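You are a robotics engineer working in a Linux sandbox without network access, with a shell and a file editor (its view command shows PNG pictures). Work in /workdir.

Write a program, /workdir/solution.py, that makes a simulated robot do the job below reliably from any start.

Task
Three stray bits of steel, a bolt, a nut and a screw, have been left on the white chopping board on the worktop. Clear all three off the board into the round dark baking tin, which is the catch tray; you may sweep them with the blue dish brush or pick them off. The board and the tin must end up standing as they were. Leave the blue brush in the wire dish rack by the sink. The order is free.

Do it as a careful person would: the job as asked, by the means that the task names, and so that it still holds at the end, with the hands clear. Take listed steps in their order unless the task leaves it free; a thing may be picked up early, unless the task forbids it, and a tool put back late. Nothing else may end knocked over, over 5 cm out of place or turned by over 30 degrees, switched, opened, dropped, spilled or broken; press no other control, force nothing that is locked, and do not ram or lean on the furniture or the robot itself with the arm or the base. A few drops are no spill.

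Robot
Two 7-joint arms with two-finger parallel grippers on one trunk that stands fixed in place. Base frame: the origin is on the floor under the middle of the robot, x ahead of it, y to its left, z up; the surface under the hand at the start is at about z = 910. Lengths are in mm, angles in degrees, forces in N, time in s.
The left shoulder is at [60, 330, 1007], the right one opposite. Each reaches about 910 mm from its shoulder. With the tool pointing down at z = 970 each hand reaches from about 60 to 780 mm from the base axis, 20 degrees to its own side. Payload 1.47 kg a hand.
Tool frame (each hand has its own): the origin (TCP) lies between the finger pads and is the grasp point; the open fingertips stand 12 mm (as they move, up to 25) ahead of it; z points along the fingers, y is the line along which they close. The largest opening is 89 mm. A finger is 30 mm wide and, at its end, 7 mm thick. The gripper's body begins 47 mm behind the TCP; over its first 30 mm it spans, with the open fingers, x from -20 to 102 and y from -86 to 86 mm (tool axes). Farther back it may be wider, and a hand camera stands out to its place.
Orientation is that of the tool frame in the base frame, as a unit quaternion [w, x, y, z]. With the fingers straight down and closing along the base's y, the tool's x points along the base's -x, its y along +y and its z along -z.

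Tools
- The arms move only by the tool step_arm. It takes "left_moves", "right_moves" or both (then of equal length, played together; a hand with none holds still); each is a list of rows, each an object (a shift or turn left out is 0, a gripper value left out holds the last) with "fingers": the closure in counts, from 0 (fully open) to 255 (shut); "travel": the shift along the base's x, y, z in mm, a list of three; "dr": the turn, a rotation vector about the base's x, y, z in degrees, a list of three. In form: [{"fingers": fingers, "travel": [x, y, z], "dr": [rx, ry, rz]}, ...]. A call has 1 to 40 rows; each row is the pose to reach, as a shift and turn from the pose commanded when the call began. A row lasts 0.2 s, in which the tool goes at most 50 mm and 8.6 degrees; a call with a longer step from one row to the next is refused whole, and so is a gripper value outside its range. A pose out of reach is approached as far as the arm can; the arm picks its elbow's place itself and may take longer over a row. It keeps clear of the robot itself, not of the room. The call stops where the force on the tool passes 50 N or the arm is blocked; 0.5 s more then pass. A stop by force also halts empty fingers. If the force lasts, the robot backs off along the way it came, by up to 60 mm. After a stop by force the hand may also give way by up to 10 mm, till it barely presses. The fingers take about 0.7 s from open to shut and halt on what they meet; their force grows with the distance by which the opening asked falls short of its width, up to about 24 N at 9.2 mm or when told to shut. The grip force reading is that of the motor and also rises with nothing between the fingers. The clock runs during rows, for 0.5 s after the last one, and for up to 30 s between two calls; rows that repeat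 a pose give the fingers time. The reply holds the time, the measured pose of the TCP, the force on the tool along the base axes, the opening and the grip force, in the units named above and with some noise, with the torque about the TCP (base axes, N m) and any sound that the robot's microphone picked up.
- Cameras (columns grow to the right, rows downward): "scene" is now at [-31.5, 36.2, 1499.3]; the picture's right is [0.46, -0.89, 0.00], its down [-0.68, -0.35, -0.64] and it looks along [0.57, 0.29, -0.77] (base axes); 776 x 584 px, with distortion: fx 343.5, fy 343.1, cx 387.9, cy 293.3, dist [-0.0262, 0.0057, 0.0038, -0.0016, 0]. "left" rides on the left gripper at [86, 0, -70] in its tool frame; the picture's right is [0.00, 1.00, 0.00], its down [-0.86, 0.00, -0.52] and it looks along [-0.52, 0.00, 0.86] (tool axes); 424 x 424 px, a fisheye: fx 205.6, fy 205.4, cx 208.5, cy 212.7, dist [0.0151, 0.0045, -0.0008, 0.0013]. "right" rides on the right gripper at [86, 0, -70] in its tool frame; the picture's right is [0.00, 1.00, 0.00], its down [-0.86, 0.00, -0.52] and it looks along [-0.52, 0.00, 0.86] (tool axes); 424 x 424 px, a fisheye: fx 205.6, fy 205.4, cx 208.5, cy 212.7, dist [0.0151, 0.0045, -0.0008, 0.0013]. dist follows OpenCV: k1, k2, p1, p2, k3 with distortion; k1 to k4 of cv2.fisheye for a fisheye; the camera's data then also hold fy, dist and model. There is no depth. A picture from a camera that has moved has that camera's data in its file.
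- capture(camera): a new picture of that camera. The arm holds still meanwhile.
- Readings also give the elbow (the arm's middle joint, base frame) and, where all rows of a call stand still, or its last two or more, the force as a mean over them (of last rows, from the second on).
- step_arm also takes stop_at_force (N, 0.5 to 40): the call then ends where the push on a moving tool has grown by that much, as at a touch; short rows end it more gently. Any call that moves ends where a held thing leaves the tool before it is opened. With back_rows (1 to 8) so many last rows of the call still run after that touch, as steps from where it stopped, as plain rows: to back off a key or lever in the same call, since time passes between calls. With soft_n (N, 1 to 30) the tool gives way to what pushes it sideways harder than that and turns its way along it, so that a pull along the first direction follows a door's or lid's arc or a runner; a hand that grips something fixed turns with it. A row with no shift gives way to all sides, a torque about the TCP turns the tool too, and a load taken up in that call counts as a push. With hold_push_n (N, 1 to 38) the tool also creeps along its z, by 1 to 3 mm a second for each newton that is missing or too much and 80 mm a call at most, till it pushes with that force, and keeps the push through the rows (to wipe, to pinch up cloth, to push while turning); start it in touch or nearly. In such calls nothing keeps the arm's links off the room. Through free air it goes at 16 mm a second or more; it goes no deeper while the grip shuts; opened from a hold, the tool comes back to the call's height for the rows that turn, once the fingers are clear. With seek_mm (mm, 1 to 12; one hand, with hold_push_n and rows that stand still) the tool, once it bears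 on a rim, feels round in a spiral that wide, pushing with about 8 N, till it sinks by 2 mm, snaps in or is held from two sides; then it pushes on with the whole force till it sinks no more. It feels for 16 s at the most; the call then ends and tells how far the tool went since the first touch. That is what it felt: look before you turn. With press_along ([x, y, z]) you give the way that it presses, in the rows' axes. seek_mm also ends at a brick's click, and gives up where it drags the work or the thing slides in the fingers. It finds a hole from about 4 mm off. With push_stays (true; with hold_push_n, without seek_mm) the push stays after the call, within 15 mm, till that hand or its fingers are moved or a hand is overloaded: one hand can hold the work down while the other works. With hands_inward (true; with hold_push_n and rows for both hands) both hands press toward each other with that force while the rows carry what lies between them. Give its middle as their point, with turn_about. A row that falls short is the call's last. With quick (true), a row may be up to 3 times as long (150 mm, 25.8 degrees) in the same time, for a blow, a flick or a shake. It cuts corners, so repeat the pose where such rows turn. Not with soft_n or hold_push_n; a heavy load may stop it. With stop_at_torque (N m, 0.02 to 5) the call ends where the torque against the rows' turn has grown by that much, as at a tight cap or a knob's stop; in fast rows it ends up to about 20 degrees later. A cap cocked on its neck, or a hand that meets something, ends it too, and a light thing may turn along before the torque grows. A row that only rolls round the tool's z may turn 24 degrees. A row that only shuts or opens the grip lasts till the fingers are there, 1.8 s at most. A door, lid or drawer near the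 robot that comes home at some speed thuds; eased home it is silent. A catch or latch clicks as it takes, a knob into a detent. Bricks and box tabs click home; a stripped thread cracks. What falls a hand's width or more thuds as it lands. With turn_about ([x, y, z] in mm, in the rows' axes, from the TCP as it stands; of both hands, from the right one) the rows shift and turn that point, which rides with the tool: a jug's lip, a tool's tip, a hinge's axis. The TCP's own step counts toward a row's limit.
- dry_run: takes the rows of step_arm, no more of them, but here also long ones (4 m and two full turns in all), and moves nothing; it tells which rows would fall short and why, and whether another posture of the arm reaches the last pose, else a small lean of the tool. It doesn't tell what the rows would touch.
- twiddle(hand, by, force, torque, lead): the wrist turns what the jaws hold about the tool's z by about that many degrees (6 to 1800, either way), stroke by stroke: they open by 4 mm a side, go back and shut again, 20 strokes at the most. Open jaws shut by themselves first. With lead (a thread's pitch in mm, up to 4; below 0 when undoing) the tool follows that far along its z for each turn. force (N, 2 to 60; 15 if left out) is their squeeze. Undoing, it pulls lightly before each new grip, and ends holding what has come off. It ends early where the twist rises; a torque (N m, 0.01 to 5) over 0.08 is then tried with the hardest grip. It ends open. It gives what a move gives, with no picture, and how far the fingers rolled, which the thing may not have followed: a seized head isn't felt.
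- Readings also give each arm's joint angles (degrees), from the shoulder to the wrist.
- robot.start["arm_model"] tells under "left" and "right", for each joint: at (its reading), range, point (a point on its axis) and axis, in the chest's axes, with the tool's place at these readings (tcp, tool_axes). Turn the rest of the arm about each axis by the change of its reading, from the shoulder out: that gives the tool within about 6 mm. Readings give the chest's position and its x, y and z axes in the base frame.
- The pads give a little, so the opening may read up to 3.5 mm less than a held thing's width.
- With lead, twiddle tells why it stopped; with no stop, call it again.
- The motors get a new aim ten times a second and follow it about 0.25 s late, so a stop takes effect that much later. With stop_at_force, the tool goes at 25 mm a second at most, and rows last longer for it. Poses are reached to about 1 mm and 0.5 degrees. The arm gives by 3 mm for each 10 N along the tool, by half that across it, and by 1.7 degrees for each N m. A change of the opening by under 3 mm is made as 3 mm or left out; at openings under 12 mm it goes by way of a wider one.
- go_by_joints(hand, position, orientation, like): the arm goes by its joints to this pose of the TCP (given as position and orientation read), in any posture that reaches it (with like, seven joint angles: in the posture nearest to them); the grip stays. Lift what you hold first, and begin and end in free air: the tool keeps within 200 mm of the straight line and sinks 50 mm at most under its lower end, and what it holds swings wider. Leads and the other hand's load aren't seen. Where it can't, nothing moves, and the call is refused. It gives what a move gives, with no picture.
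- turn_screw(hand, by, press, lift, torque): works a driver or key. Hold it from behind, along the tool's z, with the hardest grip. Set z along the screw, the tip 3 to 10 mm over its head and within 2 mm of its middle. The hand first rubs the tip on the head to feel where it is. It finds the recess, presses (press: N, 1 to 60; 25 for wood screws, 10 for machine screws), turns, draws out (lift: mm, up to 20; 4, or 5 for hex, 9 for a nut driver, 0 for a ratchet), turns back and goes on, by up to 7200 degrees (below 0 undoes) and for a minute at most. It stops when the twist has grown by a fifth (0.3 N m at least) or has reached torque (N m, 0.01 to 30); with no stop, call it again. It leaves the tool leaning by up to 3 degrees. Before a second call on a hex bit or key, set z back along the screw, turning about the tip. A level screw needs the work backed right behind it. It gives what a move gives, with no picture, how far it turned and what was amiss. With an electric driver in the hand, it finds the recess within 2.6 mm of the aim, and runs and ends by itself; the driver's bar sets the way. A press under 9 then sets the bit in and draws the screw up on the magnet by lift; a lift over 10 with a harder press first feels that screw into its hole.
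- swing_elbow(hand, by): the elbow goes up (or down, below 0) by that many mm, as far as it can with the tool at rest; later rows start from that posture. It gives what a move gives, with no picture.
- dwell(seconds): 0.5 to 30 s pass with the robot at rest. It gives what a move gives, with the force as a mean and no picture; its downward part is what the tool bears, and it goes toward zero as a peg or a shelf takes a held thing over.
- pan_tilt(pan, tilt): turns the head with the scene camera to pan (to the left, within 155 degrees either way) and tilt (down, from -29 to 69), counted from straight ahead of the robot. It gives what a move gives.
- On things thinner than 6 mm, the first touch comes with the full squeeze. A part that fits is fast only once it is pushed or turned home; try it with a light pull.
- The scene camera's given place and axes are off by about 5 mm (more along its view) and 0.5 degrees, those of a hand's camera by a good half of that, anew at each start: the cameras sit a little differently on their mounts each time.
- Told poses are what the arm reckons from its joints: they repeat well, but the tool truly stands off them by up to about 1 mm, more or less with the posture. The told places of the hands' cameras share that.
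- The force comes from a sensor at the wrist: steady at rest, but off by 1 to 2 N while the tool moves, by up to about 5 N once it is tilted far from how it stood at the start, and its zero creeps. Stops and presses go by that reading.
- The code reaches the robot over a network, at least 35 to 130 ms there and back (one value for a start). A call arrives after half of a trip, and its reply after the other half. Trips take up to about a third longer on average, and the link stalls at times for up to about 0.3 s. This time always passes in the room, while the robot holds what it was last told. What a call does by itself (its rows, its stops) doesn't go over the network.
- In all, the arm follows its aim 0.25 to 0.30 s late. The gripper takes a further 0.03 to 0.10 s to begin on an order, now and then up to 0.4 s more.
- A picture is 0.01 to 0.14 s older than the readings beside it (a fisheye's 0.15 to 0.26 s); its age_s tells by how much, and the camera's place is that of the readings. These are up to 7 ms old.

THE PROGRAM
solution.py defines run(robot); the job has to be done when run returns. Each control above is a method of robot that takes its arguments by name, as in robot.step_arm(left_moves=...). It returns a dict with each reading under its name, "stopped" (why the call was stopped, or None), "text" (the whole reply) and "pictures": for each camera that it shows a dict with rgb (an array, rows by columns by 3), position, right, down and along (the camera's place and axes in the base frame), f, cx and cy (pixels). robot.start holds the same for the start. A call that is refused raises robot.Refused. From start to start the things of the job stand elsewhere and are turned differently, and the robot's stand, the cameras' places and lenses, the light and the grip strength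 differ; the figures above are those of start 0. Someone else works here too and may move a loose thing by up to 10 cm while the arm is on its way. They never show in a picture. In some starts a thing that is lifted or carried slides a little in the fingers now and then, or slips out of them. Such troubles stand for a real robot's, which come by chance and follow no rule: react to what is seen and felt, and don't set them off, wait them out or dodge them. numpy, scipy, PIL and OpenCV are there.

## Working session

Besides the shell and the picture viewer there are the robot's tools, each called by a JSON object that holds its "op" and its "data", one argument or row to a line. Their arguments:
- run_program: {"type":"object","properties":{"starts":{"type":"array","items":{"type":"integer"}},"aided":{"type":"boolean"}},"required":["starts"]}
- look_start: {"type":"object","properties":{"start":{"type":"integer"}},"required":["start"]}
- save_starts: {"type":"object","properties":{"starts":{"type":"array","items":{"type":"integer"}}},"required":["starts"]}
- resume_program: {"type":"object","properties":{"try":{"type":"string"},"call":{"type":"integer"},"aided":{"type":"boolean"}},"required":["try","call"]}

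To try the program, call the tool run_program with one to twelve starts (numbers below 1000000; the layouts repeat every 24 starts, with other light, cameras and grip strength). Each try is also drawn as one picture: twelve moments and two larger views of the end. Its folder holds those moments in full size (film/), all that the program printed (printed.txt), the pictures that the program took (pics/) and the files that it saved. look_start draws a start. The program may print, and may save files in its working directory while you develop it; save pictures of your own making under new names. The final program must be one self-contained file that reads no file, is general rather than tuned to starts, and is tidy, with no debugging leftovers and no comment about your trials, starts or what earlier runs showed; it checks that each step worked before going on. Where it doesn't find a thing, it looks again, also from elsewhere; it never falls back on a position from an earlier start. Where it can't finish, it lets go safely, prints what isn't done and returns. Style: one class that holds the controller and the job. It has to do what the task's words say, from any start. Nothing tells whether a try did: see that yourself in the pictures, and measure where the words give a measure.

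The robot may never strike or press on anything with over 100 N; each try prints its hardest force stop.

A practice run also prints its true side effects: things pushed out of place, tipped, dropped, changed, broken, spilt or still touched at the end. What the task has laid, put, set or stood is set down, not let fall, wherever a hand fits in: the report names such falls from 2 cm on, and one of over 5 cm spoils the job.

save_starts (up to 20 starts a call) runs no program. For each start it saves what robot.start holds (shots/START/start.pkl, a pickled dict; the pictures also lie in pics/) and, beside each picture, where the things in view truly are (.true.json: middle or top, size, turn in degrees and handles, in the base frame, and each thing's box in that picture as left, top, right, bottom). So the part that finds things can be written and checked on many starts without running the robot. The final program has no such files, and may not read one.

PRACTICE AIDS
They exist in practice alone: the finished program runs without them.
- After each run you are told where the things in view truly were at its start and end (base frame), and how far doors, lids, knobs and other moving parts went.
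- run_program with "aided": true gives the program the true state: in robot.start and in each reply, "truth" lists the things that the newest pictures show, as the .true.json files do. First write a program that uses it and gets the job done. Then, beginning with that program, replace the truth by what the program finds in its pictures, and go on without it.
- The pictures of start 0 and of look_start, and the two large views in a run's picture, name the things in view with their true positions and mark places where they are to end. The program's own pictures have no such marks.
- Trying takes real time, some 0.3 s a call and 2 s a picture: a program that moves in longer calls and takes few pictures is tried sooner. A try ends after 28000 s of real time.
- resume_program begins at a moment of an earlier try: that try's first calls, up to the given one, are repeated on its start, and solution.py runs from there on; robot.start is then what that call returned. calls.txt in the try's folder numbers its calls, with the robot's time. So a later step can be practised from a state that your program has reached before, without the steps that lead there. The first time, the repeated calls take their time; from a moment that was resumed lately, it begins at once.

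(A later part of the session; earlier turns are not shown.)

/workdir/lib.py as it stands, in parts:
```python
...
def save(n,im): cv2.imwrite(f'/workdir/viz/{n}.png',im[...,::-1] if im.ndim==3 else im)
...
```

View /workdir/tins24.png

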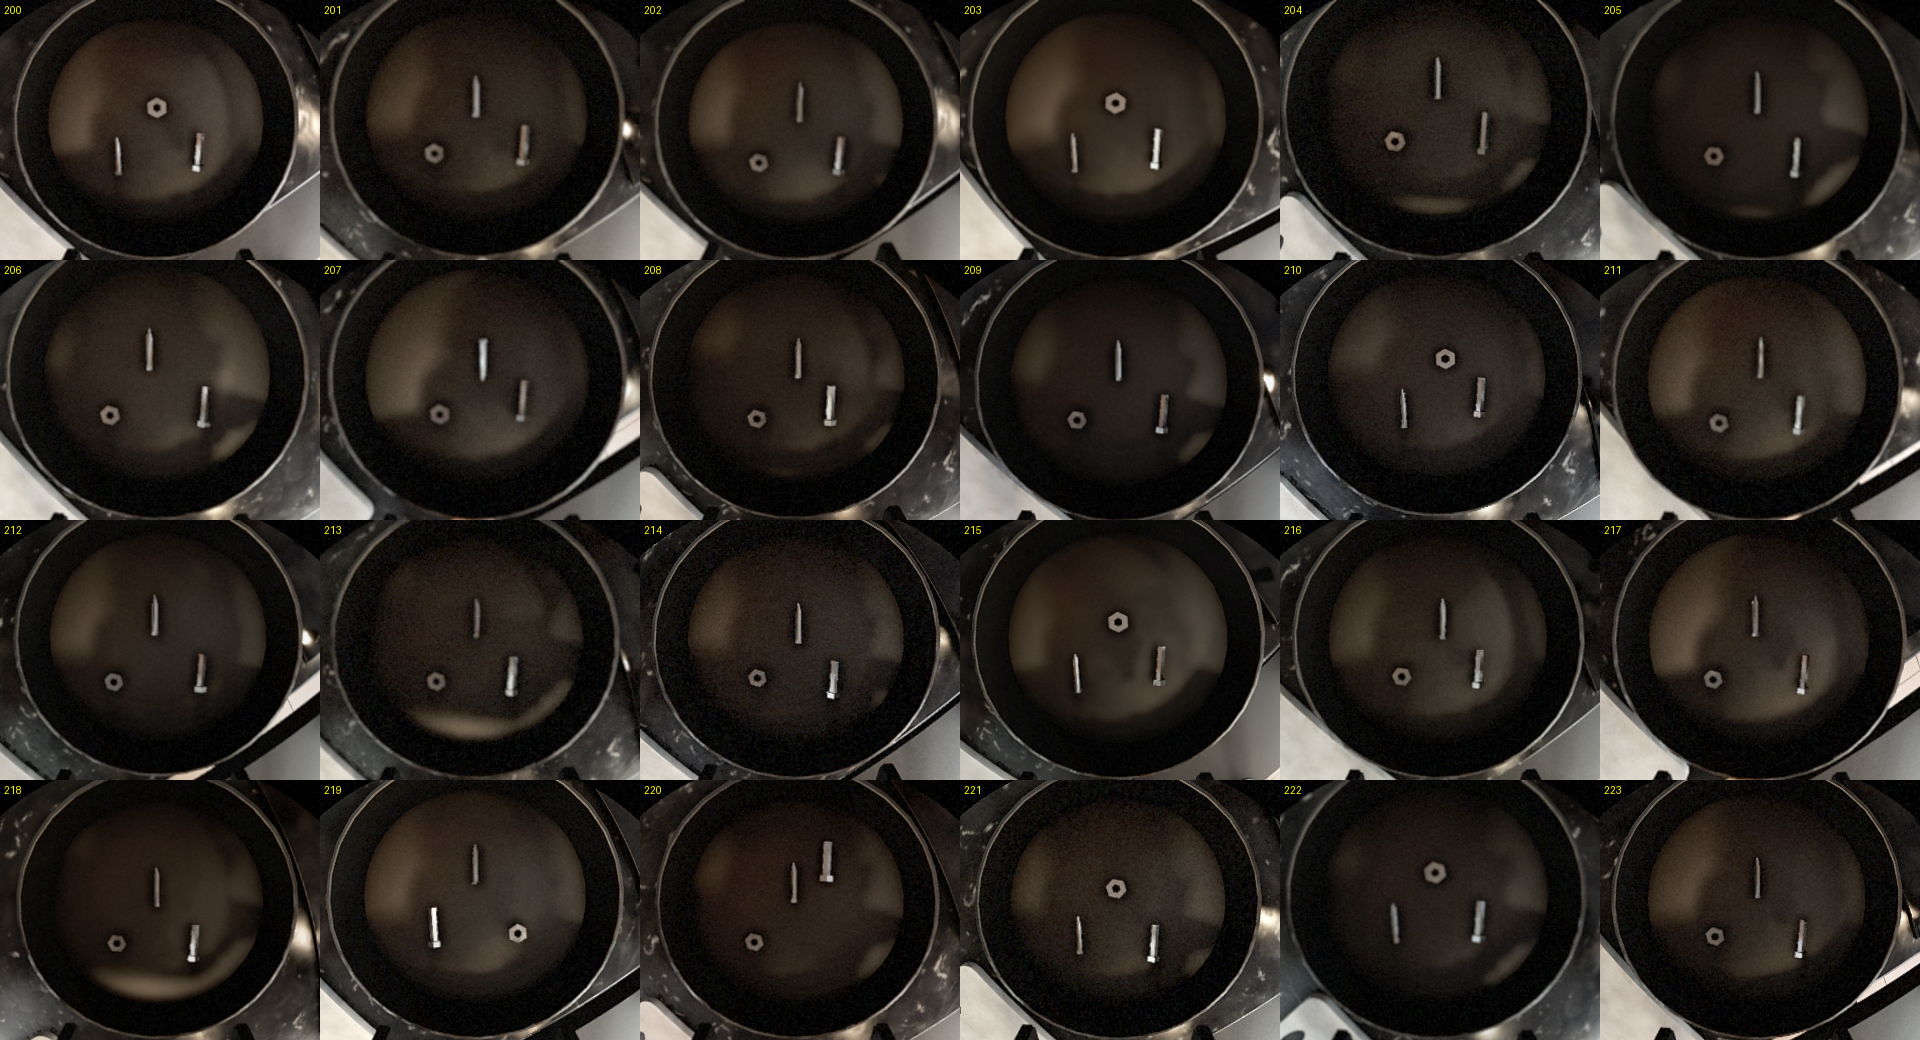

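```bash
cd /workdir && python - <<'E'
import glob
from PIL import Image, ImageDraw
sel={'041_start209':range(5,13),'041_start211':range(5,13),'042_start212':range(5,13),'042_start219':range(5,13)}
o=Image.new('RGB',(8*240,4*240))
for j,(r,idx) in enumerate(sel.items()):
    ps=sorted(glob.glob(f'runs/{r}/pics/*_left.png'))
    idx=[5,6,7,8,11,12,13,14] if r[-3:] in('209','212') else [5,6,7,8,12,13,14,15] if r[-3:]=='211' else [5,6,7,11,12,13,14,15]
    for i,k in enumerate(idx):
        im=Image.open(ps[k]).convert('RGB').resize((240,240),Image.LANCZOS).point(lambda v:int(255*(v/255)**0.7))
        ImageDraw.Draw(im).text((4,4),r[-3:]+' '+ps[k][-12:-9],fill=(255,255,0))
        o.paste(im,(240*i,240*j))
o.save('brush_retries.png')
E
for r in 041_start209 041_start211 042_start212 042_start219; do echo $r; sed -n 10,34p runs/$r/calls.txt | awk '{printf "%s:%s%s ",$1,$2,substr($4,1,1)}'; echo; done
```

```text
041_start209
10:14.6s 11:17.8s 12:19.2s 13:20.6s 14:20.7c 15:22.2s 16:24.8s 17:28.3s 18:29.7s 19:29.8c 20:31.1s 21:32.2s 22:33.0s 23:34.4s 24:35.8s 25:39.2s 26:39.3c 27:40.9s 28:41.0c 29:44.1s 30:44.2c 31:45.6s 32:45.7c 33:47.5s 34:50.5s 
041_start211
10:14.4s 11:17.3s 12:18.7s 13:20.1s 14:20.1c 15:21.5s 16:24.2s 17:27.5s 18:28.9s 19:28.9c 20:30.3s 21:30.3c 22:31.4s 23:31.5c 24:32.3s 25:34.9s 26:36.3s 27:37.3s 28:38.6s 29:40.0s 30:41.3s 31:44.5s 32:44.5c 33:46.0s 34:46.1c 
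042_start212
10:14.6s 11:17.6s 12:19.0s 13:20.4s 14:20.4c 15:21.9s 16:24.6s 17:27.8s 18:29.2s 19:29.3c 20:30.6s 21:31.6s 22:32.5s 23:33.8s 24:35.4s 25:38.6s 26:38.7c 27:40.1s 28:40.1c 29:43.1s 30:43.2c 31:44.7s 32:44.8c 33:46.4s 34:49.2s 
042_start219
10:18.8s 11:21.7s 12:23.1s 13:25.7s 14:25.7c 15:27.9s 16:30.3s 17:34.4s 18:35.8s 19:35.8c 20:37.2s 21:37.2c 22:38.5s 23:39.5s 24:40.3s 25:41.7s 26:43.1s 27:46.2s 28:46.3c 29:47.8s 30:47.8c 31:50.8s 32:50.9c 33:53.0s 34:53.1c 
```

View /workdir/brush_retries.png

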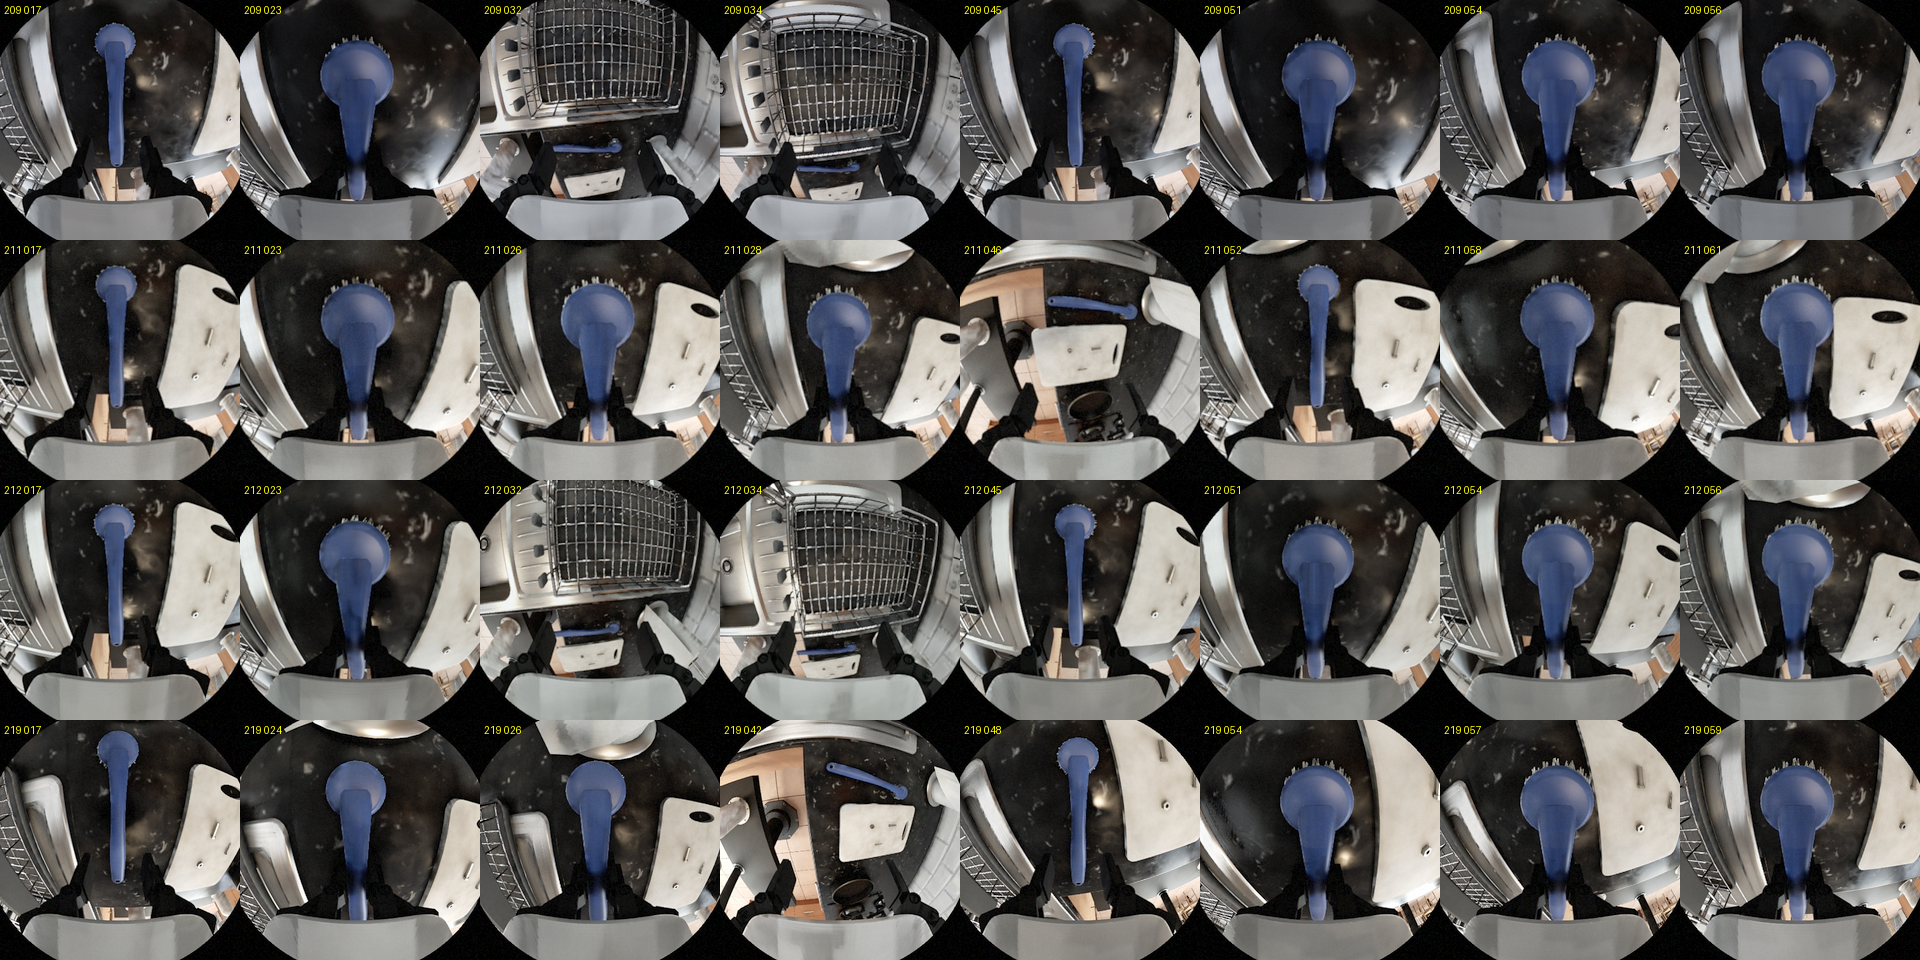

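```bash
cd /workdir && python - <<'E'
import glob, json
import numpy as np
runs=sorted(glob.glob('runs/041_*')+glob.glob('runs/042_*'))
for r in runs:
    calls=[l.split() for l in open(r+'/calls.txt') if l[0].isdigit()]
    s=''.join('c' if c[3]=='capture' else '.' for c in calls)
    print(r[-3:],s)
from PIL import Image, ImageDraw
sel={'041_start207':range(26,34),'042_start213':range(19,27),'042_start215':range(24,32),'042_start219':range(21,29)}
o=Image.new('RGB',(8*240,4*240))
for j,(r,idx) in enumerate(sel.items()):
    ps=sorted(glob.glob(f'runs/{r}/pics/*_left.png'))
    for i,k in enumerate(idx):
        im=Image.open(ps[k]).convert('RGB').crop((62,0,362,300)).resize((240,240),Image.LANCZOS)
        ImageDraw.Draw(im).text((4,4),r[-3:]+' '+ps[k][-12:-9],fill=(255,0,0))
        o.paste(im,(240*i,240*j))
o.save('bit_retries.png')
E
```

```text
200 ..c.c.c.c....c....c.c.c.c......c.c.c.c.c....c.c.c......c.....c.c.c.c.c.c.c......c.....c.c.c.c......c.....c.c.c...
201 ..c.c.c.c....c....c.c.c.c......c.c.c.c.c....c.c.c......c.....c.c.c.c......c.....c.c.c.c.c.c.c......c.....c.c.c...
202 ..c.c.c.c....c....c.c.c.c......c.c.c.c.c....c.c.c......c.c.....c.c.c.c......c.....c.c.c.c......c.....c.c.c...
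203 ..c.c.c.c....c....c.c.c.c......c.c.c.c.c....c.c.c......c.....c.c.c.c.......c.c.c......c.....c.c.c.c......c.....c.c.c...
204 ..c.c.c.c....c....c.c.c.c......c.c.c.c.c.c.c....c.c.c......c.....c.c.c.c......c.....c.c.c.c......c.....c.c.c...
205 ..c.c.c.c....c.c.c....c.c.c.c......c.c.c.c.c....c.c.c......c.....c.c.c.c......c.....c.c.c.c......c.....c.c.c...
206 ..c.c.c.c....c.c....c.c.c.c......c.c.c.c.c....c.c.c......c.....c.c.c.c......c.....c.c.c.c......c.....c.c.c...
207 ..c.c.c.c....c.c....c.c.c.c......c.c.c.c.c....c.c.c......c.....c.c.c.c.......c.....c.c.c.c.c.c.c.......c.c.c......c.....c.c.c...
208 ..c.c.c.c....c....c.c.c.c......c.c.c.c.c....c.c.c......c.....c.c.c.c......c.....c.c.c.c......c.....c.c.c...
209 ..c.c.c.c....c....c......c.c.c.c....c....c.c.c.c......c.c.c.c.c....c.c.c......c.....c.c.c.c......c.....c.c.c.c......c.....c.c.c...
210 ..c.c.c.c....c.c....c.c.c.c......c.c.c.c.c....c.c.c......c.....c.c.c.c......c.....c.c.c.c......c.....c.c.c...
211 ..c.c.c.c....c....c.c.c........c.c.c.c....c....c.c.c.c......c.c.c.c.c....c.c.c......c.....c.c.c.c......c.....c.c.c.c......c.....c.c.c...
212 ..c.c.c.c....c....c......c.c.c.c....c....c.c.c.c......c.c.c.c.c....c.c.c......c.....c.c.c.c......c.....c.c.c.c......c.....c.c.c...
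213 ..c.c.c.c....c....c.c.c.c......c.c.c.c.c....c.c.c......c.....c.c.c.c.......c.c.c......c.....c.c.c.c......c.....c.c.c...
214 ..c.c.c.c....c....c.c.c.c......c.c.c.c.c....c.c.c......c.....c.c.c.c......c.....c.c.c.c......c.....c.c.c...
215 ..c.c.c.c....c....c.c.c.c......c.c.c.c.c....c.c.c......c.....c.c.c.c......c.....c.c.c.c.......c.c.c......c.....c.c.c...
216 ..c.c.c.c....c....c.c.c.c......c.c.c.c.c....c.c.c......c.....c.c.c.c......c.....c.c.c.c......c.....c.c.c...
217 ..c.c.c.c....c....c.c.c.c......c.c.c.c.c....c.c.c.c.c.c......c.....c.c.c.c......c.....c.c.c.c......c.....c.c.c...
218 ..c.c.c.c....c....c.c.c.c......c.c.c.c.c....c.c.c......c.....c.c.c.c......c.....c.c.c.c......c.....c.c.c...
219 ..c.c.c.c....c....c.c......c.c.c.c....c....c.c.c.c......c.c.c.c.c....c.c.c.......c.c.c.........c.c.c.c......c.....c.c.c.c......c.....c.c.c.c......c.....c.c.c...
220 ..c.c.c.c....c....c.c.c.c......c.c.c.c.c....c.c.c......c.....c.c.c.c......c.....c.c.c.c......c.....c.c.c...
221 ..c.c.c.c....c....c.c.c.c......c.c.c.c.c....c.c.c......c.....c.c.c.c.c.c.c......c.....c.c.c.c......c.....c.c.c...
222 ..c.c.c.c....c....c.c.c.c......c.c.c.c.c....c.c.c......c.....c.c.c.c......c.....c.c.c.c......c.....c.c.c...
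223 ..c.c.c.c....c....c.c.c.c......c.c.c.c.c....c.c.c......c.....c.c.c.c......c.....c.c.c.c......c.....c.c.c...
```

View /workdir/bit_retries.png

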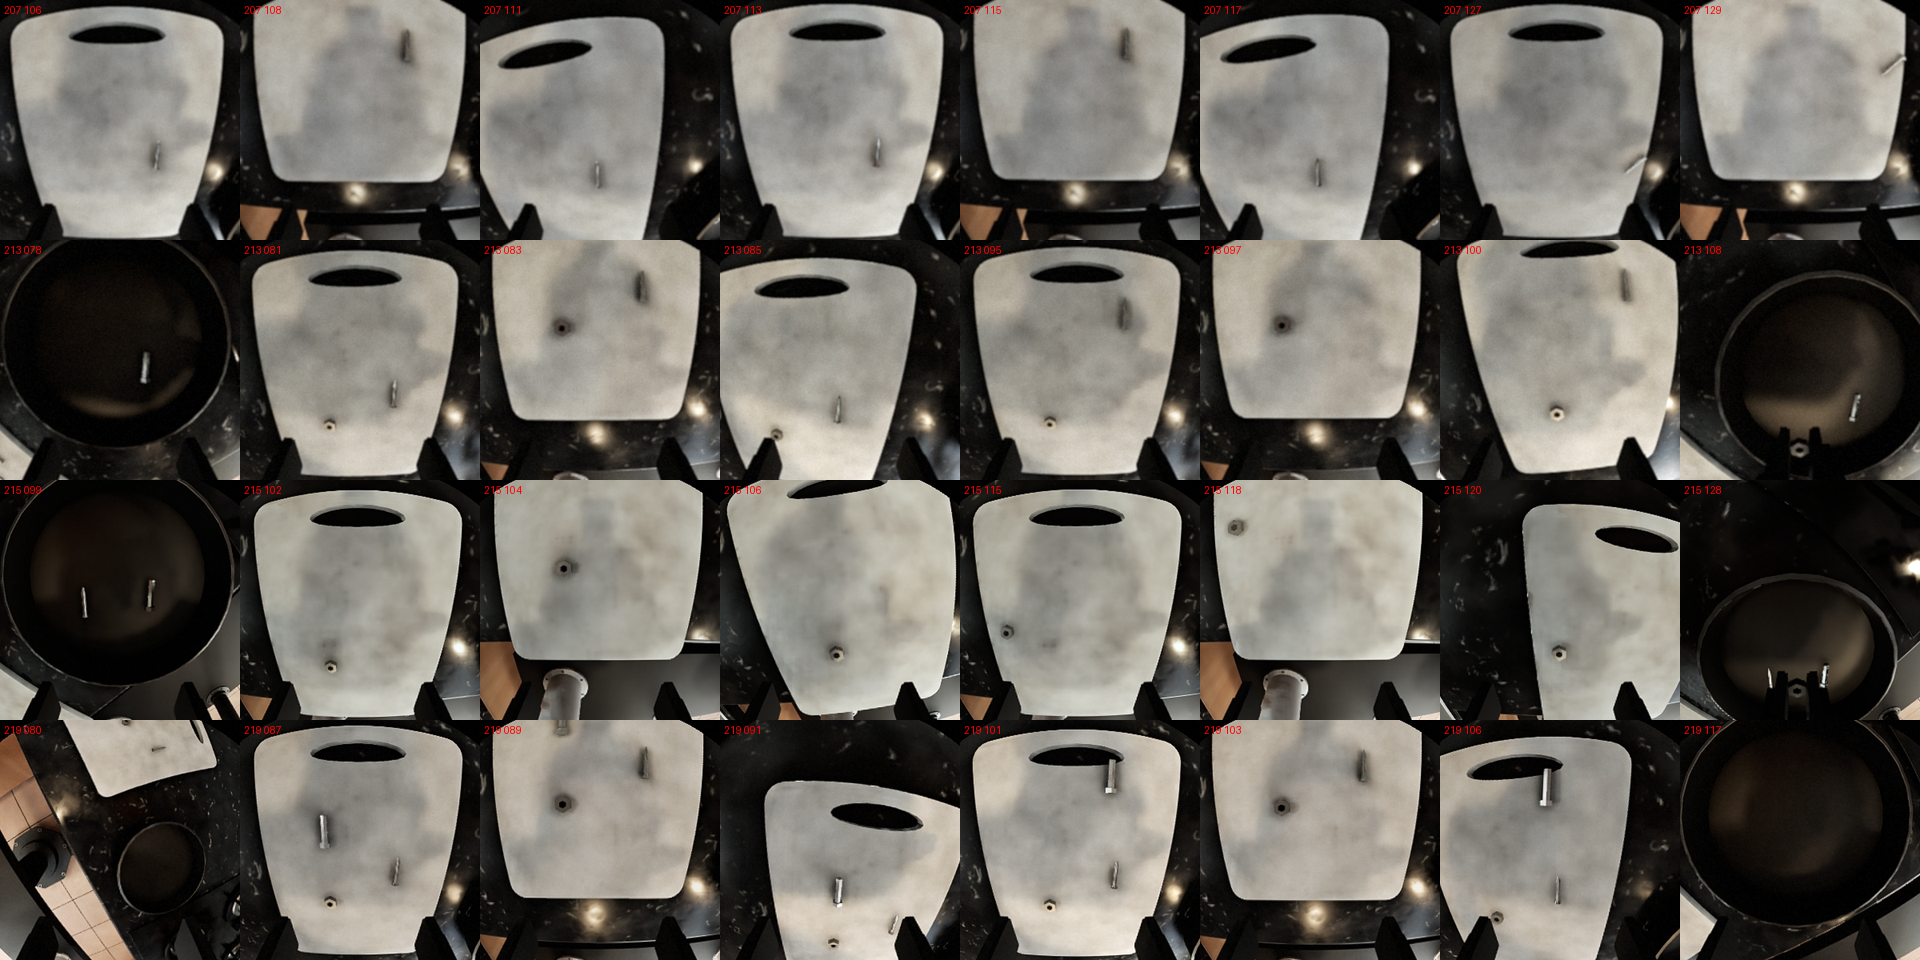

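```bash
cd /workdir && cmp solution.py runs/041_start200/solution.py && cmp solution.py runs/042_start223/solution.py && echo identical; grep -nE "open\(|pickle|truth|\.save|imwrite|print\(" solution.py; grep -cE "^class " solution.py
```

```text
identical
890:                    print("Not done:", complaint)
892:                print(f"Not done: {complaint} ({error})")
1
```

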